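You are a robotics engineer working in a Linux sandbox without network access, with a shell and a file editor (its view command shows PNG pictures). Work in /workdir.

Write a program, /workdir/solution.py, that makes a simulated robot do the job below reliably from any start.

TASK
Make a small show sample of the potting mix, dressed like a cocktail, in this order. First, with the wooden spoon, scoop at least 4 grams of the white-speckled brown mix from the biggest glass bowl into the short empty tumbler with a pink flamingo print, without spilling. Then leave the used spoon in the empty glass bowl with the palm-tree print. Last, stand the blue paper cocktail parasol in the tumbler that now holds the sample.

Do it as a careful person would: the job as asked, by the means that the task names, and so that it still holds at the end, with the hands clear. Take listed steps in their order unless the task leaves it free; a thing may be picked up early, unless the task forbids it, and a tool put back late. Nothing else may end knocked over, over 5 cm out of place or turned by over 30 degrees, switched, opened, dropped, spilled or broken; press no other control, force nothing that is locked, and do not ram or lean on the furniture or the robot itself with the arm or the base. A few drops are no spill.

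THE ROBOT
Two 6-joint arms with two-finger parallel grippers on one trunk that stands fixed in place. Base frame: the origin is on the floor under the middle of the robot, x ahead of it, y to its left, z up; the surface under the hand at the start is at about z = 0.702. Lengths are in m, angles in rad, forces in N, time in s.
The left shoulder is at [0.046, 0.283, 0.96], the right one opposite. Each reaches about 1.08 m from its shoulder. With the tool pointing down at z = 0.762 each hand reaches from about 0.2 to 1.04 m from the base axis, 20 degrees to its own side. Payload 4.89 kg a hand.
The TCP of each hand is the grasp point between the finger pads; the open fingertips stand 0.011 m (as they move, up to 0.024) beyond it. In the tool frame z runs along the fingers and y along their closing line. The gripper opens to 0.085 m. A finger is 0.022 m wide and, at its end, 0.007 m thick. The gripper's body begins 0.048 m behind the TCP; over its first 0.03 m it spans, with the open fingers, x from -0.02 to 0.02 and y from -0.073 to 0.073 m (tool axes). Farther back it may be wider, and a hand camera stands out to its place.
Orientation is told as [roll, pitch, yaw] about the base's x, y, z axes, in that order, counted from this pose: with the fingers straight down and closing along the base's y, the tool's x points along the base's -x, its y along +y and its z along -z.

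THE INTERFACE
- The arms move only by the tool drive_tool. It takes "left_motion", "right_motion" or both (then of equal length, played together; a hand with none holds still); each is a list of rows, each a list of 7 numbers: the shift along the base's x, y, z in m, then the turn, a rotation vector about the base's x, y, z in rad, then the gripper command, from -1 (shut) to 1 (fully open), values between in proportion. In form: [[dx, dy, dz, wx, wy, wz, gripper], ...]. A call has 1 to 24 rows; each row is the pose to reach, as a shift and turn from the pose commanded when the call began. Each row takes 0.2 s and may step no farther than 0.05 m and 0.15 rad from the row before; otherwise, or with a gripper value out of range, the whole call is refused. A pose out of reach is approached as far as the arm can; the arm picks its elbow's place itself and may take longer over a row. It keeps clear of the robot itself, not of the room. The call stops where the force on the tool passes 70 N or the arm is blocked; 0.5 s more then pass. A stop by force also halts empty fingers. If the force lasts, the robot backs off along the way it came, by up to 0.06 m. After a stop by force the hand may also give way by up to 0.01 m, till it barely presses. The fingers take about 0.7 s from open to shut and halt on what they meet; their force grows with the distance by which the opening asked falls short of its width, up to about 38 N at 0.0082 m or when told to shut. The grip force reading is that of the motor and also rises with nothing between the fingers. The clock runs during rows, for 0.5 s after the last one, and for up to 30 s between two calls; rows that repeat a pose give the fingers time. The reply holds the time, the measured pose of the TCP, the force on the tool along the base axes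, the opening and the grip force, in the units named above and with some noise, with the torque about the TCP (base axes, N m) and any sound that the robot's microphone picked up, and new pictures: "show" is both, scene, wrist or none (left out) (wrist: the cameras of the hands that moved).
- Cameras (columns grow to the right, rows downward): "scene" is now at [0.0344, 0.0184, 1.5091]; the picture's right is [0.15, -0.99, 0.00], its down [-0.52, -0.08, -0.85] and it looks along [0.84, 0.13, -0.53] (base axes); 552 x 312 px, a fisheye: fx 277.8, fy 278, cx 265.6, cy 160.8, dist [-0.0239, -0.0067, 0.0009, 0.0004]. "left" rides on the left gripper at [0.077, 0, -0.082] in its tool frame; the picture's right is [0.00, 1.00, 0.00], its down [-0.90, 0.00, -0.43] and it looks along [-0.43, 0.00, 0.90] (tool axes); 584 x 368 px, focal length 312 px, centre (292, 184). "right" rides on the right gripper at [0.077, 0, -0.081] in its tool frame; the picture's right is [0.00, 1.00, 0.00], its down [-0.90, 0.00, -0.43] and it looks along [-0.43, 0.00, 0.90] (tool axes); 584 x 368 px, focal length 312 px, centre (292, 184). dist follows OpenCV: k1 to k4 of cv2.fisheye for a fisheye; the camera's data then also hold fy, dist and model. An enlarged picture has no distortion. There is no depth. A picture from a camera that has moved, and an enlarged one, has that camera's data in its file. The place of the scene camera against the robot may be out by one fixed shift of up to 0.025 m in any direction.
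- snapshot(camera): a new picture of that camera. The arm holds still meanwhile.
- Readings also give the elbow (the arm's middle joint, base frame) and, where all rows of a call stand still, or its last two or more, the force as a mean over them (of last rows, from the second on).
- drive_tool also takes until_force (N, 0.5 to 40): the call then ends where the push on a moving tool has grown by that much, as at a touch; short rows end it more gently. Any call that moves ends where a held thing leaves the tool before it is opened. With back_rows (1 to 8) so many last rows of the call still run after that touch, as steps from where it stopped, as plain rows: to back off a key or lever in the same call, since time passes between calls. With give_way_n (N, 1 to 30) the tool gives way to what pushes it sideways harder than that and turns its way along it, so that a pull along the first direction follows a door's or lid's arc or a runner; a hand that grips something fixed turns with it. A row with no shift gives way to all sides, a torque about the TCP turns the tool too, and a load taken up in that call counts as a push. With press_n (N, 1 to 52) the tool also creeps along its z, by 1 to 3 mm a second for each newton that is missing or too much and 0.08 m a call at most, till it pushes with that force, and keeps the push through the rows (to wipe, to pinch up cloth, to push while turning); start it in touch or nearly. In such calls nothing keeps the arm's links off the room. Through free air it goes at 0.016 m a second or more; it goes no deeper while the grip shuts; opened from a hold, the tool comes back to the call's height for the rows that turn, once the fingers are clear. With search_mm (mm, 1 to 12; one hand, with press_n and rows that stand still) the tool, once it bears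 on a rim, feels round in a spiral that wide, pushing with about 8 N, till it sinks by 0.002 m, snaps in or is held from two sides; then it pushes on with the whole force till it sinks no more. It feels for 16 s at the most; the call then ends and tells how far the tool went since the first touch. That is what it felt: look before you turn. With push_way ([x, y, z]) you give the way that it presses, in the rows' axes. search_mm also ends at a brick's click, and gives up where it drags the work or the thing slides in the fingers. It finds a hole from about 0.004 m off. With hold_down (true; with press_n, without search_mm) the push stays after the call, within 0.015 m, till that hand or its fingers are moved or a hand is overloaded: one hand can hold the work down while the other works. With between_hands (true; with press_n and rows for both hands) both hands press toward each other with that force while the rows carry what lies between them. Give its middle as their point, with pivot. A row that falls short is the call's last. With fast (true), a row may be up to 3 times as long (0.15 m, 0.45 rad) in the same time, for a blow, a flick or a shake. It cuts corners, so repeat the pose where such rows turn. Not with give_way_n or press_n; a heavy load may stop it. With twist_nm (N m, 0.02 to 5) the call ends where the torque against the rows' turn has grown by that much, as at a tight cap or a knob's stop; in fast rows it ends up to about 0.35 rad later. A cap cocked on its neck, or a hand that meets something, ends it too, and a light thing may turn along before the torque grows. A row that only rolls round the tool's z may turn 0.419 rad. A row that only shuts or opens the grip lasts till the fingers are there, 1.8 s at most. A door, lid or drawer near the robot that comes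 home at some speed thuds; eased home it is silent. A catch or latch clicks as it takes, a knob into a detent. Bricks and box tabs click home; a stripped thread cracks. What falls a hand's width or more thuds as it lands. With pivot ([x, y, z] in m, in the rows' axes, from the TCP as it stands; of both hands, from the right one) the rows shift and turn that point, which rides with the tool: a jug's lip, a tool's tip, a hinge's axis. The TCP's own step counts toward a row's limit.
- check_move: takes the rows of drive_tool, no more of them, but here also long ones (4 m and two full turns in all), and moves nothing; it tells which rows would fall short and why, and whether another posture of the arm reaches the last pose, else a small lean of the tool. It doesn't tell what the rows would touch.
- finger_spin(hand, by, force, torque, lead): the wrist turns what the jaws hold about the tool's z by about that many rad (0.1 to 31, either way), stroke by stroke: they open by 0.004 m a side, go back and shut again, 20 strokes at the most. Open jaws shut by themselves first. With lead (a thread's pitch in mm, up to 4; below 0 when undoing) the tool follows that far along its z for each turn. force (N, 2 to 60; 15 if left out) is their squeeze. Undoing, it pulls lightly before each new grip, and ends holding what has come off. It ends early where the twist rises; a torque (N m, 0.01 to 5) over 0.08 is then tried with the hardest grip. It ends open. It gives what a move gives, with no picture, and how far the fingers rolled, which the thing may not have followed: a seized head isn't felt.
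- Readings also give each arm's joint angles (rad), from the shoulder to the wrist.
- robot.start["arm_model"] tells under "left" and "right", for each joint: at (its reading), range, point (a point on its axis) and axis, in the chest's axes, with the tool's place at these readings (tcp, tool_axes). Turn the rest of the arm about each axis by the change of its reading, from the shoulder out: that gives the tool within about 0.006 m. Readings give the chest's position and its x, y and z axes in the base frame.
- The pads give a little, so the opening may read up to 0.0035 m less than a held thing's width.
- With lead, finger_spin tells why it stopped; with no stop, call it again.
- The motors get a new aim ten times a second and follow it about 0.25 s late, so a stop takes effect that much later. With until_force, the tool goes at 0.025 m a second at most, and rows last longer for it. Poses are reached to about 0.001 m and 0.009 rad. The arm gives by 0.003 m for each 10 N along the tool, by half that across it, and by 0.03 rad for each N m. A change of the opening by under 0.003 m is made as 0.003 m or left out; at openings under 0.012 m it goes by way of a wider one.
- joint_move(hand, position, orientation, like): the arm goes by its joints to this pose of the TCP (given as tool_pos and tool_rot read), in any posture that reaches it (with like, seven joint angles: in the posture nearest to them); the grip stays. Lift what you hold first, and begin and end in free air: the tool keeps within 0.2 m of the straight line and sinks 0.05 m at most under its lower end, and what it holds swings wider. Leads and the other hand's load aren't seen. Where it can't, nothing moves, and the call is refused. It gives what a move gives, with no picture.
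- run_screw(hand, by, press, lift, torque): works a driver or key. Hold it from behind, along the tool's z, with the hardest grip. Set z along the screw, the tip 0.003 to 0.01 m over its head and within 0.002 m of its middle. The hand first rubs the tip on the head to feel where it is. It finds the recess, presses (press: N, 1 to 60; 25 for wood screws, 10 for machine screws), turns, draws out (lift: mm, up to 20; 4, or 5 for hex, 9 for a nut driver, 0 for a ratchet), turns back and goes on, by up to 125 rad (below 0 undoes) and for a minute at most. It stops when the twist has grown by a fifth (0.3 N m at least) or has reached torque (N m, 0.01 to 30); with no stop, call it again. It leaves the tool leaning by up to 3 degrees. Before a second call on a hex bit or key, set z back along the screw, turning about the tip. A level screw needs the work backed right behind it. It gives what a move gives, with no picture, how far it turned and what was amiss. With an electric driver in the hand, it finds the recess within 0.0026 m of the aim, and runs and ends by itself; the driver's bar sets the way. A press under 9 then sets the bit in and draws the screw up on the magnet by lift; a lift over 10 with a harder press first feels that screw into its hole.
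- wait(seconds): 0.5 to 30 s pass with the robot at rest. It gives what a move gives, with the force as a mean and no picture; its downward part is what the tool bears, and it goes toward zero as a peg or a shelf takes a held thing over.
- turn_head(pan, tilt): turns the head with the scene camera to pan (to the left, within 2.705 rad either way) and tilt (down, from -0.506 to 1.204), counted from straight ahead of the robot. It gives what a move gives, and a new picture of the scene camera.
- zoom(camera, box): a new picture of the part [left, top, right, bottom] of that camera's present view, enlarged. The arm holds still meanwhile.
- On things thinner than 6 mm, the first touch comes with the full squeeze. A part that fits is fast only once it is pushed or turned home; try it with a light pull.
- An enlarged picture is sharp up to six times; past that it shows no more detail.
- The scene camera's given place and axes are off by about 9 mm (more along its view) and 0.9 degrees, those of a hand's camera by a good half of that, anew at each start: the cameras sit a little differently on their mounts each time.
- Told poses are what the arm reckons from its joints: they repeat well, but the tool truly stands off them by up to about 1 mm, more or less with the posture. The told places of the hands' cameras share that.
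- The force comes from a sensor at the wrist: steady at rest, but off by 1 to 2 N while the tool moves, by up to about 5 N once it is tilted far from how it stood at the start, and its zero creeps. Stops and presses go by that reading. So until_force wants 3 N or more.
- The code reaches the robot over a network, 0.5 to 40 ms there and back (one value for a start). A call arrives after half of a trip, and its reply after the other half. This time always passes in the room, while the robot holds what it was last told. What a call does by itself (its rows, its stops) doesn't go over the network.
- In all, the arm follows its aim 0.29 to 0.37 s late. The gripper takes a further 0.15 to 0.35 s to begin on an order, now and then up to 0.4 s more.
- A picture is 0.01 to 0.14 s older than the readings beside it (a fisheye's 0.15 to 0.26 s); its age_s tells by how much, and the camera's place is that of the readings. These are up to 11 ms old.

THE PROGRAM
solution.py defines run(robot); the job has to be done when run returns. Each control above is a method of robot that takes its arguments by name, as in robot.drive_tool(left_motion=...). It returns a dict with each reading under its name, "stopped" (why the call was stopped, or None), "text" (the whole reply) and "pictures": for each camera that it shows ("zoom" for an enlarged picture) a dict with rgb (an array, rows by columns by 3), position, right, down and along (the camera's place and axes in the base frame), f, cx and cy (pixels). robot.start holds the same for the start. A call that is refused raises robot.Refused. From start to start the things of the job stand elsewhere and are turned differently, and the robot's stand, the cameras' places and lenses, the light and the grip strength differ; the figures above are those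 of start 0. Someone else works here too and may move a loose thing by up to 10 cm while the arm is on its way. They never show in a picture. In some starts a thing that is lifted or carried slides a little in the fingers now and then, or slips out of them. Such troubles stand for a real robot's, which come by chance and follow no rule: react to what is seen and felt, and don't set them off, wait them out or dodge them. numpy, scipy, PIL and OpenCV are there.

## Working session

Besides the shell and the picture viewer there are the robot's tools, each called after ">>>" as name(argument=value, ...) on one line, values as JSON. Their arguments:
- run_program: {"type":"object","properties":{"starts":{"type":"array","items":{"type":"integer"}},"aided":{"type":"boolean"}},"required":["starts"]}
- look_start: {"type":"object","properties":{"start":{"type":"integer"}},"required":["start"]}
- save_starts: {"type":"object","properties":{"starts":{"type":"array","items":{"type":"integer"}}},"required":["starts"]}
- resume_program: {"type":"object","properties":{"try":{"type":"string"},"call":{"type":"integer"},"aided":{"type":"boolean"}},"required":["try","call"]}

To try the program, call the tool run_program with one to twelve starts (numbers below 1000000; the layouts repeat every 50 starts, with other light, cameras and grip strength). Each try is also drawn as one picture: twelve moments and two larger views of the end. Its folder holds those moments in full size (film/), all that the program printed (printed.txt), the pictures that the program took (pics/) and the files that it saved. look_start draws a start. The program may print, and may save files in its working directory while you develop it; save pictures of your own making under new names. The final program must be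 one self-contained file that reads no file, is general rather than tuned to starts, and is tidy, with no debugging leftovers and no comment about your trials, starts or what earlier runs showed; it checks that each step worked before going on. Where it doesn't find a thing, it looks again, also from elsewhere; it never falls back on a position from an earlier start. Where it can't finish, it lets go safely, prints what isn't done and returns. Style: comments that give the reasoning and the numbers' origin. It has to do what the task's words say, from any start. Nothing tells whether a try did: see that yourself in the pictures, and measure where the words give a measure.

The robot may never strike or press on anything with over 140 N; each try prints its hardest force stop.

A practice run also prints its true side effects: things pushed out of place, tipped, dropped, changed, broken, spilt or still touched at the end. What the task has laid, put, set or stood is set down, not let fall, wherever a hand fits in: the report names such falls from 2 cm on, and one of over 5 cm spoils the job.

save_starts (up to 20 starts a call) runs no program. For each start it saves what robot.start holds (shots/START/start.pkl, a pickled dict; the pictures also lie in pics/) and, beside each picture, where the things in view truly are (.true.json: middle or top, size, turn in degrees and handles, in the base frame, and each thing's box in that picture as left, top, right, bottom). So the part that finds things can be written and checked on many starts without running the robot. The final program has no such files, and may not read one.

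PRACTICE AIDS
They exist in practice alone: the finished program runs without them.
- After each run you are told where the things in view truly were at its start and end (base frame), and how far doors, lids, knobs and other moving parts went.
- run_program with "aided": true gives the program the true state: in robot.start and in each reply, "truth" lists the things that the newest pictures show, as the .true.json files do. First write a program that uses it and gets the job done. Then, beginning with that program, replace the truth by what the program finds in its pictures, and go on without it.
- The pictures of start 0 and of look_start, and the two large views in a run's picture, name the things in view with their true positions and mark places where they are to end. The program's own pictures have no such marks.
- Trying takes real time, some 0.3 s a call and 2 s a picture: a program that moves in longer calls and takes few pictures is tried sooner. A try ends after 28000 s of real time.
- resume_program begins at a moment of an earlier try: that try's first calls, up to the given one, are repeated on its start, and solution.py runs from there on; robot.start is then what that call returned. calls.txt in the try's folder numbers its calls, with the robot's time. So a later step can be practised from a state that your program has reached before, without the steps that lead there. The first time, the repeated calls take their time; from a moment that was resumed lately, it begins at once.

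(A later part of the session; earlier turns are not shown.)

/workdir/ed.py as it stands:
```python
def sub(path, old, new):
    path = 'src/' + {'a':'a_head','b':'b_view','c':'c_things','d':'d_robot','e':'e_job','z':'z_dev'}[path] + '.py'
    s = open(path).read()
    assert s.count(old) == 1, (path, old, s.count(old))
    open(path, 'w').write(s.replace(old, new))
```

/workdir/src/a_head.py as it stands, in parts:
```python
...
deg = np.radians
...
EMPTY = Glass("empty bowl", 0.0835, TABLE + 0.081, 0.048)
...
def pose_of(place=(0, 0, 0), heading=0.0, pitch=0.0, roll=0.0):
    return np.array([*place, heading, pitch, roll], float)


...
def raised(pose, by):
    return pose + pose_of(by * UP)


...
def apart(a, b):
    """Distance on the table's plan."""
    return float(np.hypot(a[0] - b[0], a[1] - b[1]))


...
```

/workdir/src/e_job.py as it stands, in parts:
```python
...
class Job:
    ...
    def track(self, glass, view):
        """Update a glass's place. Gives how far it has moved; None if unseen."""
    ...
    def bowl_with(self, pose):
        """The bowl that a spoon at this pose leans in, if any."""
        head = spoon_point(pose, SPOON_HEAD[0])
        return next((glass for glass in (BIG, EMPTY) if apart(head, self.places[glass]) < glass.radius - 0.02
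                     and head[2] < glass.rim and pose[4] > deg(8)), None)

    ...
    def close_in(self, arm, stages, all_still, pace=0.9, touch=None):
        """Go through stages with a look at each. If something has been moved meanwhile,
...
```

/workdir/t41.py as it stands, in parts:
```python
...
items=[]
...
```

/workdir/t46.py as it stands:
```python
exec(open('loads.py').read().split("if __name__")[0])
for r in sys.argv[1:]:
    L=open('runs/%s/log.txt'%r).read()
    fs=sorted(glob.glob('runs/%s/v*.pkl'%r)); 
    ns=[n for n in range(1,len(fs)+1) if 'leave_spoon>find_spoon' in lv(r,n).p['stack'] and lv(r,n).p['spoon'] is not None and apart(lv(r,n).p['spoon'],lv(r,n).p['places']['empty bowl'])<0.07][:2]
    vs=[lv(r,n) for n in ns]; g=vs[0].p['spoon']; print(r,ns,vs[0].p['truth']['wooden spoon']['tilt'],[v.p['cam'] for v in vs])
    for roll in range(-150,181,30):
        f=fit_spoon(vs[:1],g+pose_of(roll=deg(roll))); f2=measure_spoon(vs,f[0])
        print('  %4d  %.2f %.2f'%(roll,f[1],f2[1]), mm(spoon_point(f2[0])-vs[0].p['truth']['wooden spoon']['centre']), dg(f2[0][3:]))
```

```bash
cd /workdir && sed -n 1,380p src/e_job.py
```

```text
# ---------------------------------------------------------------- the job

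# A fit's quality is the share of the outline that shows. Clutter and wood grain
# reach about 0.25; things in plain view give 0.45 and more.
LIKELY, SURE = 0.25, 0.36

# A grain weighs a third of a gram or more, so 12 make the 4 g. The count of
# them errs low by about a fifth, which is the margin.
ENOUGH = 12

# The working hold has the handle right across the pads and just clear of the
# hand camera. The fingers then fit inside the big bowl. The last one has them
# outside it; it gives the mix more leverage, but reaches 0.1 farther.
WORKING_HOLDS = [spoon_hold(back, deg(lean), 0.008)
                 for back, lean in ((0.14, 36), (0.135, 36), (0.13, 36), (0.22, 44))]
# The parasol's holds come in ranks, the surest first. Its knob is under 0.005 long,
# so the fingers have to come right up to the paper: from the top while it stands.
STANDING_HOLDS = [[parasol_hold(APEX - 0.0005, 0)]]
# A fallen one is taken across the knob, with the fingers' edge (0.011 from their middle)
# just clear of the paper. Failing that it is taken by the stick: deeply, or less so where
# a glass or the table is close. All these leans keep the fingers off the paper's slope.
FALLEN_HOLDS = [[parasol_hold(APEX + 0.001, deg(lean), depth, -0.011 * np.sign(lean)) for lean, depth in rank]
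                for rank in ([(78, 0.008)], [(-78, 0.008), (62, 0.006)])]
FALLEN_HOLDS += [[parasol_hold(up - STICK_TIP, deg(lean), depth)
                  for lean in (*range(-115, -69, 15), *range(55, 131, 15)) if abs(lean) > 90 or up < 0.04]
                 for up, depth in ((0.035, 0.012), (0.047, 0.007), (0.025, 0.007), (0.06, 0.007), (0.012, 0.005))]
# Hemmed in by tall things, it may offer only its paper's edge or, upside down, the end of
# its stick. These holds come late in the ranks, since they only serve to move it away.
FALLEN_HOLDS.insert(5, [paper_hold(deg(lean), side) for lean in (75, 92, 110) for side in (1, -1)])
FALLEN_HOLDS.append([parasol_hold(0.006 - STICK_TIP, deg(lean), 0.006) for lean in (-155, 155, 178)])

# Ways of the spoon's tip, as (ahead of the glass's middle, height, pitch in
# degrees, and perhaps roll).
# The scoop dives in steeply, pushes on with the handle just over the rim, and
# levels out as it rises. Rocking it then sheds what would fall off on the way.
OVER_MIX = [(0.04, BIG.rim + 0.07, 5), (0.01, MIX + 0.06, 32)]
SCOOP = [(-0.003, MIX + 0.030, 40), (-0.003, MIX + 0.010, 40), (0.024, MIX - 0.022, 38),
         (0.048, MIX - 0.029, 32), (0.066, MIX - 0.020, 25), (0.072, MIX + 0.005, 17),
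         (0.062, MIX + 0.035, 7), (0.050, MIX + 0.065, 0)]
SHED = [(0.05, MIX + 0.065, 3, 15), (0.05, MIX + 0.065, 3, -15), (0.05, MIX + 0.065, 0), (0.03, MIX + 0.10, -3)]
# The load lies from 0.04 behind the tip to 0.01 beyond it. The pour starts with
# that over the opening, and dips the tip in as it tilts, so nothing can roll
# off outside. The grains cling up to about 60 degrees.
OVER_TUMBLER = [(r, TUMBLER.rim + z, p) for r, z, p in ((-0.02, 0.07, -3), (0.015, 0.03, 1))]
POUR = [(r, TUMBLER.rim + z, p) for r, z, p in (
    (0.015, 0.019, 6), (0.015, 0.0, 20), (0.014, -0.010, 30), (0.012, -0.018, 40), (0.009, -0.024, 50),
    (0.005, -0.028, 60), (0.001, -0.030, 70), (-0.004, -0.032, 82))]
OUT_OF_TUMBLER = [(r, TUMBLER.rim + z, p) for r, z, p in ((-0.006, 0.02, 80), (0.02, 0.07, 20))]
# The pour heaps the mix up toward 120 degrees; these sides of the floor stay bare.
BARE_SIDES = deg([-150, 30, -60])
# In a bowl it is let go with the head and the handle a few mm over their rests.
RESTS = {BIG: (0.055, MIX - 0.003, 20), EMPTY: (0.050, FLOOR + 0.002, 32)}


def tries(count, trouble):
    """Count off attempts, and give up when none is left."""
    yield from range(count)
    raise GiveUp(trouble)


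class Job:
    def __init__(self, robot):
        self.left, self.right = Arm(robot, "left"), Arm(robot, "right")
        self.head = Head(robot)
        self.places = {}     # the middle of each glass's rim, as last seen
        self.spoon = None    # its pose when it last rested
        self.bad_grips = []  # places of the gripper that gave no hold

    # ------------------------------------------------------------ finding

    def overviews(self):
        """Views of the table with their middles: from the head, and for as long
        as the caller goes on asking, from the hands."""
        for spots in ([(0.45, -0.05), (0.80, -0.02)], [(0.55, -0.35), (0.55, 0.30)]):
            self.left.park()
            self.right.park()
            yield from [(self.head.look(at(spot, 0.75), 0.3), spot) for spot in spots]
        for spot in itertools.product((0.35, 0.6, 0.85), (-0.3, -0.05, 0.2)):
            arm = self.left if spot[1] > 0 else self.right
            if arm.face(at(spot, 0.75)):
                view = arm.look()
                arm.park()
                yield view, spot

    def find_glassware(self):
        """Pick the three glasses out, and measure each from close by."""
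        places = {}
        for view, spot in self.overviews():
            for glass in (TUMBLER, EMPTY, BIG):
                for place, quality in [] if glass in places else find_rims(view, glass, spot, 0.3):
                    if quality > LIKELY and is_described(view, glass, place) and self.right.face(place):
                        place, quality = find_rims(self.right.look(), glass, place, 0.12)[0]
                        if quality > SURE:
                            places[glass] = place
                            break
            if len(places) == 3:
                return places
        raise GiveUp("not found: " + ", ".join(g.name for g in (TUMBLER, EMPTY, BIG) if g not in places))

    def survey(self):
        self.left.calibrate()
        self.right.calibrate()
        # The cameras only disagree if something was moved between their looks.
        for _ in tries(3, "the cameras don't agree on where the glassware is"):
            self.places = self.find_glassware()
            self.right.park()
            if self.head.match(self.places):
                return

    def track(self, glass, view):
        """Update a glass's place. Gives how far it has moved; None if unseen."""
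        old = self.places[glass]
        new, quality = fit_rim(view, glass, old)
        if quality > LIKELY and apart(new, old) < 0.004:
            return 0.0
        new, quality = find_rims(view, glass, old, 0.12)[0]
        if quality < SURE:
            return None
        self.places[glass] = new
        return apart(new, old)

    def track_near(self, point, view):
        """Update the places of the glasses by a point. Gives whether any has moved."""
        return any([self.track(glass, view) for glass, place in self.places.items()
                    if apart(place, point) < glass.radius + 0.2])

    def glass_stands(self, glass, arm, view=None):
        """Whether a glass is seen where it was, by the head or else by a hand."""
        moved = self.track(glass, view or self.head.look(self.places[glass], glass.radius + 0.13))
        if moved is None:
            moved = self.track(glass, arm.look())
        return moved is not None and moved < 0.004

    def glassware_near(self, place, view):
        """The task's glasses and any small bowls, as (glass, middle)."""
        small = [(SMALL, middle) for middle, quality in find_rims(view, SMALL, place, 0.25) if quality > SURE]
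        return [*self.places.items(), *small]

    def bowl_with(self, pose):
        """The bowl that a spoon at this pose leans in, if any."""
        head = spoon_point(pose, SPOON_HEAD[0])
        return next((glass for glass in (BIG, EMPTY) if apart(head, self.places[glass]) < glass.radius - 0.02
                     and head[2] < glass.rim and pose[4] > deg(8)), None)

    def spoon_guesses(self):
        """Rough poses of the spoon: where it was left, then wherever it shows."""
        if self.spoon is not None:
            yield self.spoon
        for view, spot in self.overviews():
            fits = find_spoons(view, spot, 0.3, FLAT)[:2]
            for glass, postures in POSTURES.items():
                for posture in postures if view.shows(self.places[glass]) else []:
                    fits += find_spoons(view, self.places[glass], glass.radius, posture)[:1]
            yield from (pose for pose, quality in sorted(fits, key=lambda fit: -fit[1]) if quality > LIKELY)

    def find_spoon(self):
        """Measure the resting spoon from two sides. Gives those views."""
        def credit(fit):
            """In the empty bowl it is wood on wood with no shadow beside it, and
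            shows faintly. So a fit right where it was left needs less proof."""
            stayed = self.spoon is not None and apart(spoon_point(fit[0]), spoon_point(self.spoon)) < 0.02
            return fit[1] + 0.08 * stayed

        for guess in self.spoon_guesses():
            if not self.right.face(spoon_point(guess)):
                continue
            views = [self.right.look()]
            fit = max(fit_spoon(views, guess), *find_spoons(views[0], guess, 0.15, posture_of(guess)), key=credit)
            # A step across the handle shows how high each part of it is.
            across = level(fit[0][3] + np.pi / 2)
            if credit(fit) > LIKELY and self.right.step(-0.1 * across * np.sign(across @ (1, 1, 0))):
                views.append(self.right.look())
                fit = measure_spoon(views, fit[0])
                # Clutter seldom fits in both views, so a little less will do.
                if credit(fit) > SURE - 0.05:
                    self.spoon = fit[0]
                    self.track_near(spoon_point(self.spoon), views[0])
                    return views
        raise GiveUp("the spoon is nowhere to be seen")

    # ------------------------------------------------------------ the spoon

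    def setbacks(self, points):
        """How often a gripper at these points, or within 0.04 of them, has come to nothing."""
        return sum(max(0, 1 - np.linalg.norm(points.mean(0) - bad) / 0.04) for bad in self.bad_grips)

    def close_in(self, arm, stages, all_still, pace=0.9, touch=None):
        """Go through stages with a look at each. If something has been moved meanwhile,
        or is felt on the way, back out to the first of them and give False."""
        way_back = []
        for stage in stages:
            go = arm.move if way_back else arm.travel
            if not (go(stage, pace=pace, touch=touch) and all_still()):
                if way_back:
                    arm.move(*way_back, pace=pace)
                return False
            way_back.insert(0, stage)
        return True

    def spoon_lies_still(self):
        """Whether the resting spoon and the glassware by it are where they were. The
        gripper may hide them, so only what is plainly seen elsewhere has moved."""
        view = self.head.look(spoon_point(self.spoon), 0.28)
        if self.track_near(self.right.pose, view):
            return False

        def shift(pose):
            return apart(spoon_point(pose, SPOON_HEAD[0]), spoon_point(self.spoon, SPOON_HEAD[0]))

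        pose, quality = fit_spoon([view], self.spoon)
        if quality < LIKELY or shift(pose) > 0.012:
            pose, quality = find_spoons(view, self.spoon, 0.15, posture_of(self.spoon))[0]
        return quality < SURE or shift(pose) < 0.012

    def way_out(self, glassware):
        """The shift that draws the lying spoon from under a bowl's flare; lifted
        straight up, it would shove the bowl."""
        shift = np.zeros(3)
        for glass, middle in [] if self.bowl_with(self.spoon) else glassware:
            nearest = min(spoon_rim(self.spoon) - middle, key=lambda offset: np.hypot(*offset[:2]))
            under = glass.radius + 0.003 - np.hypot(*nearest[:2])
            if 0 < under < glass.radius - glass.floor and nearest[2] < -0.04:
                shift += under * unit(at(nearest, 0))
        return shift

    def carrying_holds(self, glassware, views):
        """Holds on the resting spoon that leave the gripper room, the best first.
        Behind 0.21 the fingers stay outside a bowl that the spoon is laid in."""
        rated, way_out = [], self.way_out(glassware)
        for back, lean in itertools.product(np.arange(0.10, 0.261, 0.01), deg(np.arange(-20, 31, 10))):
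            # As deep a hold as the table allows.
            sunk = TABLE - gripper_at(compose(self.spoon, spoon_hold(back, lean, 0.010)))[:, 2].min()
            hold = spoon_hold(back, lean, 0.010 + max(0, sunk) / np.cos(self.spoon[4] - lean))
            points = gripper_at(compose(self.spoon, hold))
            # Leaning fingers get only a corner on a lying handle, and that holds it
            # badly far from its balance point at 0.12.
            weakness = abs(lean) * (0.5 + 10 * abs(back - 0.12) * (sunk > 0))
            cost = (crowding(points, glassware, views) + 50 * max(0, 0.002 - clearance(points + way_out, glassware))
                    + weakness + 3 * abs(back - 0.22) + 0.4 * (back < 0.205) + self.setbacks(points))
            if cost < np.inf:
                rated.append((cost, hold))
        rated.sort(key=lambda pair: pair[0])
        return [hold for cost, hold in rated if cost < rated[0][0] + 0.7]

    def working_holds(self):
        """Working holds that the spoon allows as it rests."""
        return [hold for hold in WORKING_HOLDS if self.bowl_with(self.spoon) is BIG
                and clearance(gripper_at(compose(self.spoon, hold)), self.places.items()) > 0.003]

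    def first_in_reach(self, holds, *poses):
        """The first hold in which the arm reaches over the spoon and, with 0.015 to
        spare, brings it to these poses."""
        poses = [raised(self.spoon, 0.14), *(pose + pose_of(0.015 * level(pose[3])) for pose in poses)]
        return next((h for h in holds if all(self.right.reaches(compose(p, h)) for p in poses)), None)

    def grip_spoon(self, hold):
        """Gives whether the spoon is in the hand."""
        arm = self.right
        grip = compose(self.spoon, hold)
        arm.width = AJAR
        # Down among the glassware by short steps, so that the hand can still draw
        # back from a glass that is on the move.
        if not self.close_in(arm, [raised(grip, up) for up in np.linspace(0.14, 0.03, 5)], self.spoon_lies_still):
            return False
        # Over the table the fingertips feel for it, then rise by what they gain
        # in length as they shut.
        on_table = gripper_at(grip)[:, 2].min() < TABLE + 0.003
        if not arm.move(raised(grip, -0.005 * on_table), touch=4):
            arm.move(raised(arm.pose, 0.002))
        if arm.pose[2] > grip[2] + 0.007:
            self.bad_grips.append(gripper_at(grip).mean(0))
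        elif self.spoon_lies_still() and arm.take(hold, 2 * HANDLE - 0.004, 2 * HANDLE + 0.003):
            return True
        arm.move(raised(grip, 0.14))
        return False

    def carry_spoon(self, views, glass):
        """Take the resting spoon to a bowl. If the hold doesn't suit both ends of
        the way, the spoon is only moved to where there is room for another."""
        arm, glassware = self.right, self.glassware_near(spoon_point(self.spoon), views[0])
        holds = self.carrying_holds(glassware, views)
        ahead, _, pitch = RESTS[glass]
        through = self.first_in_reach(holds, *self.tip_way(glass, [(ahead, glass.rim + 0.012, pitch)]))
        hold = self.first_in_reach(holds) if through is None else through
        if hold is None or not self.grip_spoon(hold):
            return
        if self.bowl_with(self.spoon) is None:
            arm.move(arm.place + pose_of(self.way_out(glassware) + 0.003 * UP), touch=4)
            arm.move(raised(arm.place, 0.2), pace=0.7)
            self.check_hold(self.head.look(spoon_point(arm.place), 0.22))
            if hold[4] - arm.hold[4] > deg(20):
                # It has swung far down, so the hold is too weak. The table swings it back.
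                self.bad_grips.append(gripper_at(compose(self.spoon, hold)).mean(0))
                arm.hold = hold
                return arm.put_back()
        if through is not None:
            with suppress(OutOfReach):
                return self.lay_spoon(glass)

        def cost(pose):
            hands = [gripper_at(compose(pose, h)) for h in (hold, spoon_hold(0.22, 0, 0.02))]
            return crowding(np.vstack([spoon_rim(pose), *hands]), glassware, views)

        flat = pose_of(at(self.spoon, TABLE + HANDLE), self.spoon[3])
        aside = min((flat + pose_of(shift) for shift in square(0.08, 0.02).reshape(-1, 3)), key=cost)
        arm.travel(raised(aside, 0.03), pace=0.7)
        self.spoon = arm.put(aside)

    def check_hold(self, view):
        """Allow for how the spoon now sits in the hand. Partly hidden by the gripper,
        it gives a quality of 0.16 or more, while a chance fit is mostly under 0.1."""
        hold, quality = fit_hold(view, self.right.pose, self.right.hold)
        if quality > 0.12:
            self.right.hold = hold

    def glass_and_hold(self, glass):
        """Look at a glass and the held spoon. Gives whether the glass stands where it did."""
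        view = self.head.look((self.places[glass] + self.right.pose[:3]) / 2, 0.22)
        # Once the spoon dips, the gripper hides its head.
        if self.right.place[4] < deg(10):
            self.check_hold(view)
        return self.glass_stands(glass, self.right, view)

    def tip_way(self, glass, way, swing=0.0):
        """Spoon poses along a way, in an upright plane through a glass's middle,
        or swung aside from that about the near rim."""
        x, y, _ = self.places[glass] - self.right.shoulder
        # The far bowls are best reached along the line from the shoulder. By the
        # near tumbler the arm clears its trunk with the spoon pointing left and back.
        heading = deg(120) if glass is TUMBLER else np.arctan2(y, x) + deg(5)
        near = self.places[glass] - glass.radius * level(heading)
        heading += swing
        return [pose_of(at(near, z) + (glass.radius + ahead) * level(heading), heading, *deg(angles))
                for ahead, z, *angles in way]

    def bring_spoon(self, glass, way, pace, swing=0.0):
        """Bring the held spoon to a glass by stages, following it if it is moved."""
        for _ in tries(6, f"the {glass.name} doesn't stay in sight and in place"):
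            if self.close_in(self.right, self.tip_way(glass, way, swing), lambda: self.glass_and_hold(glass), pace):
                return

    def lay_spoon(self, glass):
        """Set the held spoon down with its head in a bowl and its handle on the rim."""
        arm = self.right
        ahead, height, pitch = RESTS[glass]
        self.bring_spoon(glass, [(ahead - 0.01, glass.rim + 0.07, 5), (ahead, glass.rim + 0.012, pitch)], pace=0.7)
        # Fingers that would meet the rim keep the handle higher.
        rests = self.tip_way(glass, [(ahead, height, pitch + more) for more in range(0, 20, 2)])
        free = (r for r in rests if clearance(gripper_at(compose(r, arm.hold)), self.places.items()) > 0.003)
        self.spoon = arm.put(next(free, rests[-1]))

    def take_spoon_to_work(self):
        """Only fingertips can take a spoon off the table, and in them it would
        pivot. So it is first laid in the big bowl, where its handle stands free."""
        for _ in tries(8, "no hold on the spoon"):
            views = self.find_spoon()
            hold = self.first_in_reach(self.working_holds(), *self.tip_way(BIG, SCOOP[:3]))
            if hold is None:
                self.carry_spoon(views, BIG)
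            elif self.grip_spoon(hold):
                return

    def scoop(self, swing):
        self.bring_spoon(BIG, OVER_MIX, 0.6, swing)
        self.right.move(*self.tip_way(BIG, SCOOP, swing), pace=0.3, touch=10)
        self.right.move(*self.tip_way(BIG, SHED, swing), pace=0.6)

    def pour(self):
        self.bring_spoon(TUMBLER, OVER_TUMBLER, pace=0.9)
        self.right.move(*self.tip_way(TUMBLER, POUR), pace=0.35)
        self.right.move(*self.tip_way(TUMBLER, OUT_OF_TUMBLER), pace=0.7)

    def grains_in_tumbler(self):
        for _ in tries(3, "the tumbler is out of sight"):
            if self.left.face(self.places[TUMBLER]) and self.glass_stands(TUMBLER, self.left):
                view = self.left.look(self.places[TUMBLER], 0.05)
                self.places[TUMBLER], _ = fit_rim(view, TUMBLER, self.places[TUMBLER])
                self.left.park()
                return count_grains(view, self.places[TUMBLER])
```

```bash
cd /workdir && sed -n 381,800p src/e_job.py
```

```text
    def fill_tumbler(self):
        for count in tries(6, "too little mix has reached the tumbler"):
            try:
                self.take_spoon_to_work()
                # If the bowl is moved out of this hold's reach, the next round takes another.
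                with suppress(OutOfReach):
                    # A scoop leaves a furrow, so further ones go to either side of it.
                    self.scoop(swing=deg((0, 12, -12)[count % 3]))
                    self.pour()
                self.lay_spoon(BIG)
            except Slipped:
                self.spoon = None
                self.right.park()
            if self.grains_in_tumbler() >= ENOUGH:
                return

    def leave_spoon(self):
        for _ in tries(8, "the spoon doesn't come to rest in the empty bowl"):
            views = self.find_spoon()
            if self.bowl_with(self.spoon) is EMPTY:
                self.right.park()
                return
            try:
                self.carry_spoon(views, EMPTY)
            except Slipped:
                self.spoon = None

    # ------------------------------------------------------------ the parasol

    def measure_parasol(self, place):
        """Its pose from two close views, or None if it isn't there. Where the paper
        shows edge-on or shaded, the fit fails, and further sides are tried."""
        arm = self.left
        if not arm.face(place):
            return None
        views = [arm.look(place, 0.12)]
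        place = guess_canopy(views[0])
        for shift in [] if place is None else [(-0.03, -0.12, 0), (0, 0.24, 0), (0.1, -0.12, 0)]:
            if arm.step(shift):
                view = arm.look(place, 0.065)
                pose, miss = min((measure_canopy([other, view], place) for other in views), key=lambda fit: fit[1])
                if miss < 0.001:
                    # No part of it can lie below the table.
                    lowest = turn_of(pose).apply([*PAPER, -STICK_TIP * UP])[:, 2].min()
                    return raised(pose, max(0, TABLE - pose[2] - lowest))
                views.append(view)
        return None

    def find_parasol(self, *last_seen):
        for place in itertools.chain(last_seen, (guess_canopy(view) for view, _ in self.overviews())):
            pose = None if place is None else self.measure_parasol(place)
            if pose is not None:
                return pose
        raise GiveUp("the parasol is nowhere to be seen")

    def easiest(self, poses, ranks, view=None, upright=UP):
        """Of these poses of the parasol and ranks of holds, turned any way about its stick,
        the best pair in reach: with the hand near upright, ahead and on its own side, and its
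        way in clear of the things in the view, if any. Gives None twice if there is none."""
        arm = self.left
        glassware = view and self.glassware_near(poses[0], view)

        def cost(pose, hold):
            hand = compose(pose, hold)
            points = gripper_at(hand)
            wrist, forearm = arm.wrist_joints(hand)
            # The forearm, 0.06 in radius, has to pass over the tumblers. The wrist's
            # turn ends near the headings that point back at its shoulder.
            if (points[:, 2].min() < TABLE + 0.001 or forearm[2] < TUMBLER.rim + 0.06
                    or not deg(-150) < hand[3] < deg(120)):
                return np.inf
            way_in = [points + back * axes_of(hand)[:, 2] for back in (0, 0.06, 0.12) if view]
            strain = np.linalg.norm(axes_of(hand)[:, 2] - upright) + 0.1 * abs(hand[3]) + apart(wrist, arm.rest)
            return 2 * (strain + self.setbacks(points)) + sum(crowding(p, glassware, [view]) for p in way_in)

        def in_reach(pose, hold):
            """Both from above and along the fingers."""
            hand = compose(pose, hold)
            return all(arm.reaches(*arm.route(near), hand)
                       for near in (carrying(hand, hold), compose(hand, pose_of(0.11 * UP))))

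        turned = [(rank, compose(pose_of(heading=turn), hold))
                  for rank, holds in enumerate(ranks) for hold in holds for turn in deg(range(0, 360, 5))]
        rated = sorted(((cost(pose, hold) + 0.5 * rank, pose, hold) for pose in poses for rank, hold in turned),
                       key=lambda entry: entry[0])
        return next((pair for total, *pair in rated[:120] if total < np.inf and in_reach(*pair)), (None, None))

    def take_parasol(self, pose, slack):
        """Gives the hand's hold on it, or None if it wasn't caught. On the knob, the
        fingers have to come within slack of the paper's peak."""
        arm, views = self.left, []
        stands = tilt_of(pose) < deg(45)
        if stands:
            _, hold = self.easiest([pose], STANDING_HOLDS)
        else:
            # The line of sight to it is clear of tall things, so the hand had best lean that way.
            view = arm.look()
            _, hold = self.easiest([pose], FALLEN_HOLDS, view, unit(UP + unit(view.eye - pose[:3])))
        if hold is None:
            return None

        def still():
            """The looks on the way in also measure it anew, and better. But a fallen
            one may show edge-on, or be hidden by the fingers."""
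            nonlocal pose
            view = arm.look(pose[:3], 0.055)
            seen, miss = fit_canopy([view], [pose])
            if miss > 0.001:
                return not stands
            if np.linalg.norm(seen[:3] - pose[:3]) > (0.006 if views else 0.015):
                return False
            views.append(view)
            pose, _ = fit_canopy(views, [seen])
            return True

        def short_of_grip(by):
            return compose(compose(pose, hold), pose_of(by * UP))

        def shallow():
            seen, miss = fit_canopy([arm.look(pose[:3], 0.055)], [pose])
            meant = compose(arm.pose, inverse(hold))
            return miss < 0.001 and hold[2] > APEX and compose(inverse(seen), meant)[2] > slack

        arm.width, flat = 0.02, flattened(hold)
        with suppress(OutOfReach):
            # A fallen one may lie by tall things, so the hand feels its way down to it.
            if self.close_in(arm, map(short_of_grip, (0.11, 0.06, 0.02)), still, touch=None if stands else 4):
                arm.move(short_of_grip(0), touch=3)
                if not arm.take(pose_of(), KNOB / 2 if flat is None else 0.001, 2 * KNOB) or shallow():
                    arm.fingers(0.02)
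                    arm.move(short_of_grip(0.11))
        if arm.taken_at is None:
            self.bad_grips += [] if stands else [gripper_at(short_of_grip(0)).mean(0)]
            return None
        if stands:
            way = [compose(p, hold) for p in drawing_out(pose)]
        elif apart(pose, self.places[TUMBLER]) < TUMBLER.radius:
            # Head first in the tumbler, its ribs wedge and bring the glass along. That takes
            # some seconds to slide off, and so is given the time before it can fall far.
            for _ in np.arange(pose[2], TUMBLER.rim, 0.003):
                arm.move(raised(arm.pose, 0.003))
                arm.robot.wait(seconds=4)
            way = [raised(arm.pose, 0.05)]
        else:
            way = [short_of_grip(0.05)]
        hold = hold if flat is None else flat
        arm.move(*way, carrying(way[-1], hold), pace=0.6)
        arm.cruise = TABLE
        return hold

    def lay_parasol(self, hold):
        """Lay it on bare table, where it can be taken by a better hold: on its side, or
        failing that upside down. About 0.42 ahead, the hand has room to lean either way."""
        arm = self.left
        middle = at((0.42, self.places[TUMBLER][1] + 0.2), TABLE)
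        view = self.head.look(middle, 0.2)

        def cost(spot):
            return crowding(spot + disc(0.08), self.places.items(), [view]) + apart(spot, middle)

        spots = sorted(middle + square(0.06, 0.03).reshape(-1, 3), key=cost)[:8]
        # At these heights and tilts its ribs touch the table, and its tip or its knob nearly does.
        for (height, tilt), spot in itertools.product(((0.032, 75), (0.018, 148)), spots):
            poses = [pose_of(spot + height * UP, heading, deg(tilt)) for heading in deg(range(90, 271, 45))]
            pose, turned = self.easiest(poses, [[hold]], view)
            if pose is not None:
                arm.travel(carrying(compose(pose, turned), turned))
                arm.put(compose(pose, turned))
                return pose
        raise GiveUp("no room to lay the parasol down")

    def set_parasol(self, hold, side):
        """Gives where it was set, or None if the hold doesn't allow that. So little mix
        can't hold it up, and let go in the middle it would swing far over. So its tip
        is set near the wall, and its stick against the rim."""
        arm = self.left

        def upright(tip_height):
            return pose_of(at(self.places[TUMBLER], tip_height + STICK_TIP))

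        def leaning():
            tip = at(self.places[TUMBLER], FLOOR + 0.001) + 0.020 * level(side)
            return compose(pose_of(tip, 0, deg(7) * np.cos(side), -deg(7) * np.sin(side)), pose_of(STICK_TIP * UP))

        for _ in tries(6, "the tumbler doesn't stay in sight and in place"):
            _, hold = self.easiest([leaning()], [[hold]], self.head.look(self.places[TUMBLER], 0.25))
            if hold is None:
                return None
            stages = carrying(compose(leaning(), hold), hold), compose(upright(TUMBLER.rim + 0.012), hold)
            if self.close_in(arm, stages, lambda: self.glass_stands(TUMBLER, arm)):
                break
        arm.move(compose(upright(FLOOR + 0.035), hold))
        arm.put(compose(leaning(), hold))
        return leaning()

    def in_tumbler(self, pose):
        tip = compose(pose, pose_of(-STICK_TIP * UP))
        self.glass_stands(TUMBLER, self.left)
        return apart(tip, self.places[TUMBLER]) < TUMBLER.radius + 0.005 and tip[2] < TUMBLER.rim - 0.03

    def stand_parasol(self):
        pose, stood = self.find_parasol(), 0
        for count in tries(14, "the parasol doesn't come to stand in the tumbler"):
            set_at = None
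            with suppress(Slipped):
                # A look is good to 0.0005; if no hold is deep enough, less will have to do.
                hold = self.take_parasol(pose, slack=0.001 + 0.0001 * count)
                if hold is not None:
                    set_at = self.set_parasol(hold, BARE_SIDES[stood % 3])
                    pose = self.lay_parasol(hold) if set_at is None else set_at
            pose = self.find_parasol(pose[:3])
            if self.in_tumbler(pose):
                stood += 1
                # If it only fell in, or slid along the rim into a deep lean, other sides are tried.
                if stood > 3 or (set_at is not None and tilt_of(pose) < deg(20)):
                    self.left.park()
                    return

    def let_go(self):
        """Put back whatever a hand still holds, or failing that set it straight
        down, and draw the hands clear."""
        for arm in (self.right, self.left):
            troubles = suppress(GiveUp, Slipped, arm.robot.Refused)
            with troubles:
                if arm.taken_at is not None:
                    arm.put_back()
            with troubles:
                if arm.taken_at is not None:
                    arm.put(raised(arm.place, TABLE - arm.place[2]))
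            with troubles:
                arm.park()


def run(robot):
    job = Job(robot)
    steps = [("find the glassware", job.survey),
             ("scoop the sample into the tumbler", job.fill_tumbler),
             ("leave the spoon in the empty bowl", job.leave_spoon),
             ("stand the parasol in the tumbler", job.stand_parasol)]
    for count, (_, step) in enumerate(steps):
        try:
            step()
        except (GiveUp, robot.Refused) as trouble:
            print(f"Stopped: {trouble}. Not done:", "; ".join(name for name, _ in steps[count:]))
            job.let_go()
            return
    print("Done.")
```

```bash
cd /workdir && sed -i 's/dg(f2\[0\]\[3:\])/np.degrees(f2[0][3:]).round()/' t46.py && python3 t46.py 096_start322 077_start250 096_start323; cat src/z_dev.py; cat rep.py
```

```text
096_start322 [63, 64] 121 ['right', 'right']
  -150  0.19 0.22 [ 0.7  0.5 -6.1] [  12.   25. -150.]
  -120  0.27 0.37 [ 4.9 -1.5 -2.5] [  10.   22. -120.]
   -90  0.44 0.33 [ -8.2  -3.5 -11.1] [ 11.  30. -90.]
   -60  0.21 0.28 [-12.   -3.9  -0.3] [ 10.  34. -60.]
   -30  0.21 0.21 [-19.6   1.1  -9. ] [ 15.  31. -30.]
     0  0.22 0.19 [-8.5 -3.4 -7.4] [11. 28. -0.]
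    30  0.28 0.29 [10.3  0.4 -7. ] [11. 24. 30.]
    60  0.28 0.35 [ 2.5  1.4 -4.4] [12. 23. 60.]
    90  0.32 0.30 [ -2.5   3.2 -13.4] [14. 29. 90.]
   120  0.27 0.27 [-10.2   0.2  -8.9] [ 13.  29. 120.]
   150  0.15 0.19 [ -6.4  -3.2 -17. ] [  9.  27. 150.]
   180  0.14 0.12 [-23.5 -17.8 -79. ] [7. 0. 0.]
077_start250 [51, 52] 64 ['right', 'right']
  -150  0.27 0.26 [-5.9 -2.5 -2.3] [  11.   31. -150.]
  -120  0.28 0.26 [-15.5  -4.    2.6] [  12.   32. -120.]
   -90  0.35 0.30 [-31.4  -7.8  12.3] [ 11.  32. -90.]
   -60  0.36 0.33 [-8.8 -3.6 -3.8] [ 11.  34. -60.]
   -30  0.27 0.27 [-2.8 -1.5 -0.7] [ 12.  29. -30.]
     0  0.28 0.27 [-8.2 -3.3  0.4] [11. 31. -0.]
    30  0.19 0.21 [-10.6 -11.1 -81. ] [11.  0.  0.]
    60  0.23 0.23 [-15.2  -2.   -1.2] [13. 33. 60.]
    90  0.34 0.28 [-25.2  -6.7   2.1] [11. 36. 90.]
   120  0.30 0.34 [ 11.5   2.  -11.7] [ 12.  30. 120.]
   150  0.30 0.27 [-7.4 -3.3  0.2] [ 11.  30. 150.]
   180  0.26 0.26 [ 1.6 -1.1 -3.7] [ 11.  29. 180.]
096_start323 [46, 47] 32 ['right', 'right']
  -150  0.31 0.31 [ 1.6  1.1 -5.6] [  19.   32. -150.]
  -120  0.27 0.27 [-4.4 -0.7 -2.9] [  19.   32. -120.]
   -90  0.24 0.26 [-12.4  -4.    3.1] [ 19.  32. -90.]
   -60  0.27 0.25 [-13.1 -10.9 -81. ] [21.  0.  0.]
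   -30  0.32 0.30 [-4.2 -0.7 -2.1] [ 19.  32. -30.]
     0  0.46 0.45 [-1.8 -0.3 -3.5] [19. 31. -0.]
    30  0.29 0.31 [ 4.3  2.  -6.8] [19. 31. 30.]
    60  0.24 0.25 [-13.1 -10.9 -81. ] [21.  0.  0.]
    90  0.26 0.25 [-12.6  -3.8   2.9] [19. 32. 90.]
   120  0.26 0.25 [-11.5  -3.9   4.1] [ 19.  31. 120.]
   150  0.34 0.32 [ 2.7  1.2 -6.3] [ 19.  32. 150.]
   180  0.42 0.45 [ 2.   1.1 -2.1] [ 19.  29. 180.]


# ================================================================ DEV ONLY
import pickle, sys, time, traceback
np.set_printoptions(suppress=True, linewidth=200, precision=3)
DEV = dict(truth={}, t=0.0, n=0, job=None, pos={})
NAMES = {BIG: 'big palm-print bowl', EMPTY: 'medium palm-print bowl', TUMBLER: 'flamingo tumbler'}
LOG = open('log.txt', 'w')
def log(*a):
    print('%5.1f' % DEV['t'], *a, file=LOG, flush=True)
def mm(x): return np.round(np.array(x) * 1000).astype(int)
def dg(x): return np.round(np.degrees(x), 1)
def tc(name):
    t = DEV['truth'].get(name); return None if t is None else np.array(t['centre'])
def stack(): return '>'.join(f.name for f in traceback.extract_stack() if f.name in Job.__dict__)
class Spy:
    def __init__(s, robot): s.r = robot; s.start = robot.start; s.Refused = robot.Refused; s.see(robot.start)
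    def see(s, rep):
        DEV['t'] = rep.get('time_s', DEV['t'])
        for t in rep.get('truth') or []:
            k = t['name'] + ('2' if t['name'] == 'flamingo tumbler' and t['centre'][0] > 0.8 else '')
            DEV['truth'][k] = t; c = np.array(t['centre']); j = DEV['job']
            held = j and ((k == 'wooden spoon' and j.right.taken_at is not None) or (k == 'paper cocktail parasol' and j.left.taken_at is not None))
            if k in DEV['pos'] and np.linalg.norm(c - DEV['pos'][k]) > (0.004 if 'spoon' in k or 'parasol' in k else 0.0012) and not held: log('   * MOVED', k, mm(c - DEV['pos'][k]), 'tilt', t.get('tilt'), stack())
            DEV['pos'][k] = c
    def __getattr__(s, n):
        f = getattr(s.r, n)
        def g(**k):
            rep = f(**k); s.see(rep)
            if rep.get('stopped'): log('   stop:', rep['stopped'][:40], stack())
            if DEV.get('chk') and n == 'check_move' and 'every row' not in rep['text']: log('   check:', rep['text'][-DEV.get('chk', 60):].replace('\n', ' '))
            if n == 'drive_tool':
                for l in rep['text'].split('\n'):
                    if 'reach' in l or 'sound' in l or 'heard' in l: log('   text:', l[:150], stack())
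            return rep
        return g
def patch(owner, name, after):
    f = owner[name] if isinstance(owner, dict) else getattr(owner, name)
    def g(*a, **k):
        r = f(*a, **k); after(r, *a, **k); return r
    if isinstance(owner, dict): owner[name] = g
    else: setattr(owner, name, g)
def keep(v, who, *a, **k):
    j = DEV['job']; DEV['n'] += 1; v.n = DEV['n']
    pickle.dump(dict(rgb=np.uint8(v.rgb), axes=v.axes, eye=v.eye, focal=v.focal, centre=v.centre, cam=getattr(who, 'side', 'head'), stack=stack(), truth=dict(DEV['truth']),
                     right=j.right.pose, left=j.left.pose, hold=j.right.hold, spoon=j.spoon, places={g.name: p for g, p in j.places.items()}, t=DEV['t']), open('v%03d.pkl' % DEV['n'], 'wb'))
def spoon_err(pose):
    t = DEV['truth'].get('wooden spoon')
    if t is None: return ''
    return 'err c', mm((np.array(t['centre']) - pose[:3]) @ axes_of(pose) + [0.1495, 0, -0.002]).tolist(), 'h', mm((np.array(t['handles'][0]) - pose[:3]) @ axes_of(pose) + [0.2095, 0, 0]).tolist()
def par_err(pose):
    c = tc('paper cocktail parasol')
    return '' if c is None else mm((c - pose[:3]) @ axes_of(pose) + [0, 0, 0.0322])
def gerr(g, p):
    c = tc(NAMES[g]); return '' if c is None else mm((p - c)[:2])
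patch(Head, 'look', keep); patch(Arm, 'look', keep)
patch(Arm, 'calibrate', lambda r, s: log('mount', s.side, mm(s.mount[:3]), dg(s.mount[3])))
patch(Head, 'match', lambda r, s, p: log('head', r, mm(s.error[1]), *[(g.name, mm(q)[:2].tolist(), gerr(g, q)) for g, q in p.items()]))
patch(Job, 'track', lambda r, s, g, v: log('  track', v.n, g.name, r if not r else mm(r), 'q %.2f' % fit_rim(v, g, s.places[g])[1], gerr(g, s.places[g])))
patch(Job, 'find_spoon', lambda r, s: log('spoon', r[0].n, mm(s.spoon[:3]), dg(s.spoon[3:5]), 'q %.2f' % spoon_match(r, s.spoon[None], 0.002)[0], *spoon_err(s.spoon)))
patch(Job, 'spoon_lies_still', lambda r, s: log('  still', DEV['n'], r))
patch(Job, 'grip_spoon', lambda r, s, h: log('grip', r, mm(h[[0, 2]]), dg(-h[4]), mm(s.right.hold[[0, 2]]), dg(-s.right.hold[4]), s.right.gap, *(spoon_err(s.right.place) if r else '')))
patch(globals(), 'fit_hold', lambda r, v, hand, h: log('  hold', v.n, mm(r[0][[0, 2]]), dg(-r[0][4]), 'q %.2f' % r[1], *spoon_err(compose(hand, inverse(r[0])))))
patch(globals(), 'fit_canopy', lambda r, vs, p: log('  canopy', vs[-1].n, len(vs), mm(r[0][:3]), dg(tilt_of(r[0])), DEV['truth'].get('paper cocktail parasol', {}).get('tilt'), 'miss %.1f' % (r[1] * 1000), par_err(r[0])))
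patch(Job, 'easiest', lambda r, s, p, h, *v: log('  easiest', len(h), *(['None'] if r[1] is None else (mm(r[1][2]), dg(r[1][4]), dg(compose(*r)[3:])))))
patch(Job, 'lay_spoon', lambda r, s, g: log('laid', g.name, dg(s.spoon[4]), *spoon_err(s.spoon)))
patch(Job, 'scoop', lambda r, s, swing: (s.head.look(s.right.place[:3], 0.08), log('scooped', DEV['n'])))
patch(Job, 'pour', lambda r, s: log('poured'))
patch(Job, 'grains_in_tumbler', lambda r, s: (log('count', DEV['n'], '%.1f' % r), print('count %.1f' % r)))
patch(Job, 'take_parasol', lambda r, s, p, slack: log('parasol taken', r is not None, s.left.gap, '' if r is None else par_err(compose(s.left.pose, inverse(r)))))
patch(Job, 'set_parasol', lambda r, s, h, side: log('parasol set', dg(side), r is not None and par_err(r)))
_init = Job.__init__
def _job_init(s, robot): _init(s, robot); DEV['job'] = s
Job.__init__ = _job_init
_run = run
def run(robot):
    t0 = time.time()
    try: _run(Spy(robot))
    except Exception: traceback.print_exc(file=LOG); print(traceback.format_exc()[-600:])
    log('end; real %.0f s' % (time.time() - t0))
exec(open('loads.py').read().split("if __name__")[0])
items=[]
for f in sorted(glob.glob('runs/%s_*/log.txt'%sys.argv[1])):
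    r=f.split('/')[1]; L=open(f).read().split('\n'); print('==',r)
    for l in L:
        if 'stirrer' in l or 'straw' in l: continue
        if 'wooden spoon' in l and 'lay_spoon' in l and max(abs(int(x)) for x in re.search(r'\[(.*?)\]',l)[1].split())<13: continue
        if 'stop:' in l and 'force' in l and 'grip_spoon' in l: continue
        if re.search('MOVED|stop:|text:|False|None|Trace|Error',l) or re.search(r'track \d+ [a-z ]+ [1-9]',l): print('  ',re.sub(' +',' ',l)[:150])
    hs=[l for l in L if re.search(r'^ *[\d.]+ +(hold|grip True|laid|spoon) ',l) and 'err' in l]
    E=np.array([[int(x) for x in re.search(r'err c \[(.*?)\]',l)[1].split(',')] for l in hs]) if hs else np.zeros((1,3))
    print('   err range',E.min(0),E.max(0),[re.sub(' +',' ',l)[:62] for l in L if 'canopy' in l][-1:])
    for m in re.finditer(r'count (\d+) ([\d.]+)',open(f).read()):
        v=lv(r,int(m[1])); items.append((crop(v,at(v.p['places']['tumbler'],0.73),0.06,260),f'{r[9:]}: {m[2]}'))
sheet(items,cols=6,size=260)
```

```bash
cd /workdir && cat > p1.py <<'EOF'
from ed import sub
sub('e', '''        if self.spoon is not None:
            yield self.spoon
        for view, spot''', '''        if self.spoon is not None:
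            # On the bare glass of the empty bowl, it may have rolled onto its side.
            for roll in (0, 90, 60, -60) if self.bowl_with(self.spoon) is EMPTY else (0,):
                yield self.spoon + pose_of(roll=deg(roll))
        for view, spot''')
sub('e', '''        """Update the places of the glasses by a point. Gives whether any has moved."""
        return any([self.track(glass, view) for glass, place in self.places.items()
                    if apart(place, point) < glass.radius + 0.2])''', '''        """Update the places of the glasses by a point. Gives whether any has moved by more
        than 0.008, which is how far the head and a hand can differ on a far one."""
        return any([(self.track(glass, view) or 0) > 0.008 for glass, place in self.places.items()
                    if apart(place, point) < glass.radius + 0.2])''')
sub('e', '''        if not self.close_in(arm, [raised(grip, up) for up in np.linspace(0.14, 0.03, 5)], self.spoon_lies_still):
            return False''', '''        stages = [raised(grip, up) for up in np.linspace(0.14, 0.03, 5)]
        if not self.close_in(arm, stages, self.spoon_lies_still):
            return False''')
EOF
python3 p1.py; awk 'length>112{print FILENAME": "FNR": "length}' src/[a-e]_*.py; grep -n "track" runs/096_start327/log.txt | head -60
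```

```text
src/c_things.py: 163: 113
src/c_things.py: 243: 115
src/d_robot.py: 82: 113
src/e_job.py: 26: 114
src/e_job.py: 171: 114
src/e_job.py: 241: 116
src/e_job.py: 343: 116
src/e_job.py: 350: 115
src/e_job.py: 425: 115
src/e_job.py: 567: 115
4: 36.8   track 8 tumbler 0.0 q 0.64 [ 2 -2]
5: 36.8   track 8 empty bowl 0.0 q 0.54 [ 3 -3]
7: 45.4   track 10 empty bowl 0.0 q 0.59 [ 3 -3]
9: 46.5   track 11 empty bowl 0.0 q 0.58 [ 3 -3]
11: 47.6   track 12 empty bowl 0.0 q 0.58 [ 3 -3]
13: 48.7   track 13 empty bowl 0.0 q 0.56 [ 3 -3]
15: 49.8   track 14 empty bowl 0.0 q 0.56 [ 3 -3]
18: 53.1   track 15 empty bowl 0.0 q 0.59 [ 3 -3]
23: 66.0   track 17 big bowl 4 q 0.37 [3 0]
25: 67.2   track 18 big bowl 0.0 q 0.37 [3 0]
26: 68.8   track 19 big bowl 0.0 q 0.43 [3 0]
28: 79.2   track 20 empty bowl None q 0.20 [ 3 -3]
29: 79.2   track 20 big bowl 5 q 0.52 [ 7 -4]
31: 81.0   track 22 empty bowl 0.0 q 0.56 [ 3 -3]
32: 81.0   track 22 big bowl 0.0 q 0.52 [ 7 -4]
34: 82.2   track 23 empty bowl 0.0 q 0.55 [ 3 -3]
35: 82.2   track 23 big bowl 0.0 q 0.44 [ 7 -4]
37: 83.3   track 24 empty bowl 0.0 q 0.55 [ 3 -3]
38: 83.3   track 24 big bowl 0.0 q 0.40 [ 7 -4]
40: 84.5   track 25 empty bowl 0.0 q 0.55 [ 3 -3]
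41: 84.5   track 25 big bowl 4 q 0.41 [5 0]
44: 88.9   track 26 empty bowl None q 0.22 [ 3 -3]
45: 88.9   track 26 big bowl 0.0 q 0.53 [5 0]
47: 90.6   track 28 empty bowl 0.0 q 0.56 [ 3 -3]
48: 90.6   track 28 big bowl 0.0 q 0.53 [5 0]
50: 91.8   track 29 empty bowl 0.0 q 0.56 [ 3 -3]
51: 91.8   track 29 big bowl 0.0 q 0.46 [5 0]
53: 92.9   track 30 empty bowl 0.0 q 0.56 [ 3 -3]
54: 92.9   track 30 big bowl 0.0 q 0.39 [5 0]
56: 94.1   track 31 empty bowl 0.0 q 0.56 [ 3 -3]
57: 94.1   track 31 big bowl 0.0 q 0.41 [5 0]
59: 95.2   track 32 empty bowl 0.0 q 0.56 [ 3 -3]
60: 95.2   track 32 big bowl 0.0 q 0.46 [5 0]
62: 97.1   track 33 empty bowl 0.0 q 0.55 [ 3 -3]
63: 97.1   track 33 big bowl 0.0 q 0.41 [5 0]
68:100.9   track 34 big bowl 0.0 q 0.38 [5 0]
69:103.3   track 35 big bowl 0.0 q 0.39 [5 0]
72:129.8   track 37 tumbler 0.0 q 0.72 [ 2 -2]
74:131.0   track 38 tumbler 0.0 q 0.51 [ 2 -2]
77:156.4   track 39 big bowl 0.0 q 0.40 [5 0]
78:158.0   track 40 big bowl 0.0 q 0.42 [5 0]
81:168.6   track 41 tumbler 0.0 q 0.72 [ 2 -2]
83:176.5   track 43 empty bowl None q 0.20 [ 3 -3]
84:176.5   track 43 big bowl 5 q 0.50 [ 6 -4]
86:178.7   track 45 empty bowl 0.0 q 0.55 [ 3 -3]
87:178.7   track 45 big bowl 0.0 q 0.54 [ 6 -4]
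89:179.9   track 46 empty bowl 0.0 q 0.55 [ 3 -3]
90:179.9   track 46 big bowl 0.0 q 0.48 [ 6 -4]
92:181.0   track 47 empty bowl 0.0 q 0.55 [ 3 -3]
93:181.0   track 47 big bowl 0.0 q 0.41 [ 6 -4]
95:182.1   track 48 empty bowl 0.0 q 0.55 [ 3 -3]
96:182.1   track 48 big bowl 5 q 0.39 [4 0]
99:186.8   track 49 empty bowl None q 0.20 [ 3 -3]
100:186.8   track 49 big bowl 4 q 0.52 [ 6 -3]
102:188.9   track 51 empty bowl 0.0 q 0.55 [ 3 -3]
103:188.9   track 51 big bowl 0.0 q 0.53 [ 6 -3]
105:190.1   track 52 empty bowl 0.0 q 0.55 [ 3 -3]
106:190.1   track 52 big bowl 0.0 q 0.47 [ 6 -3]
108:191.3   track 53 empty bowl 0.0 q 0.55 [ 3 -3]
109:191.3   track 53 big bowl 0.0 q 0.41 [ 6 -3]
```

```bash
cd /workdir && awk 'length>112{print FILENAME": "FNR": "$0}' src/[a-e]_*.py
```

```text
src/c_things.py: 163:         doubt = np.maximum(9 * slide, -3 * slide) + 0.3 * np.minimum(pivot, 0.15) + 0.02 * (g[:, 2] / 0.004) ** 2
src/c_things.py: 243:             return np.concatenate([((view.project(paper) @ COMPASS.T).max(0) - reach) / view.pixels_per_m(pose[:3])
src/d_robot.py: 82:             self.error, agreed = head_error(eye, (seen - eye - shift) @ turn + eye, np.array([*places.values()]))
src/e_job.py: 26:                  for up, depth in ((0.035, 0.012), (0.047, 0.007), (0.025, 0.007), (0.06, 0.007), (0.012, 0.005))]
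src/e_job.py: 171:             fit = max(fit_spoon(views, guess), *find_spoons(views[0], guess, 0.15, posture_of(guess)), key=credit)
src/e_job.py: 241:             cost = (crowding(points, glassware, views) + 50 * max(0, 0.002 - clearance(points + way_out, glassware))
src/e_job.py: 343:             if self.close_in(self.right, self.tip_way(glass, way, swing), lambda: self.glass_and_hold(glass), pace):
src/e_job.py: 350:         self.bring_spoon(glass, [(ahead - 0.01, glass.rim + 0.07, 5), (ahead, glass.rim + 0.012, pitch)], pace=0.7)
src/e_job.py: 425:                 pose, miss = min((measure_canopy([other, view], place) for other in views), key=lambda fit: fit[1])
src/e_job.py: 567:             return compose(pose_of(tip, 0, deg(7) * np.cos(side), -deg(7) * np.sin(side)), pose_of(STICK_TIP * UP))
```

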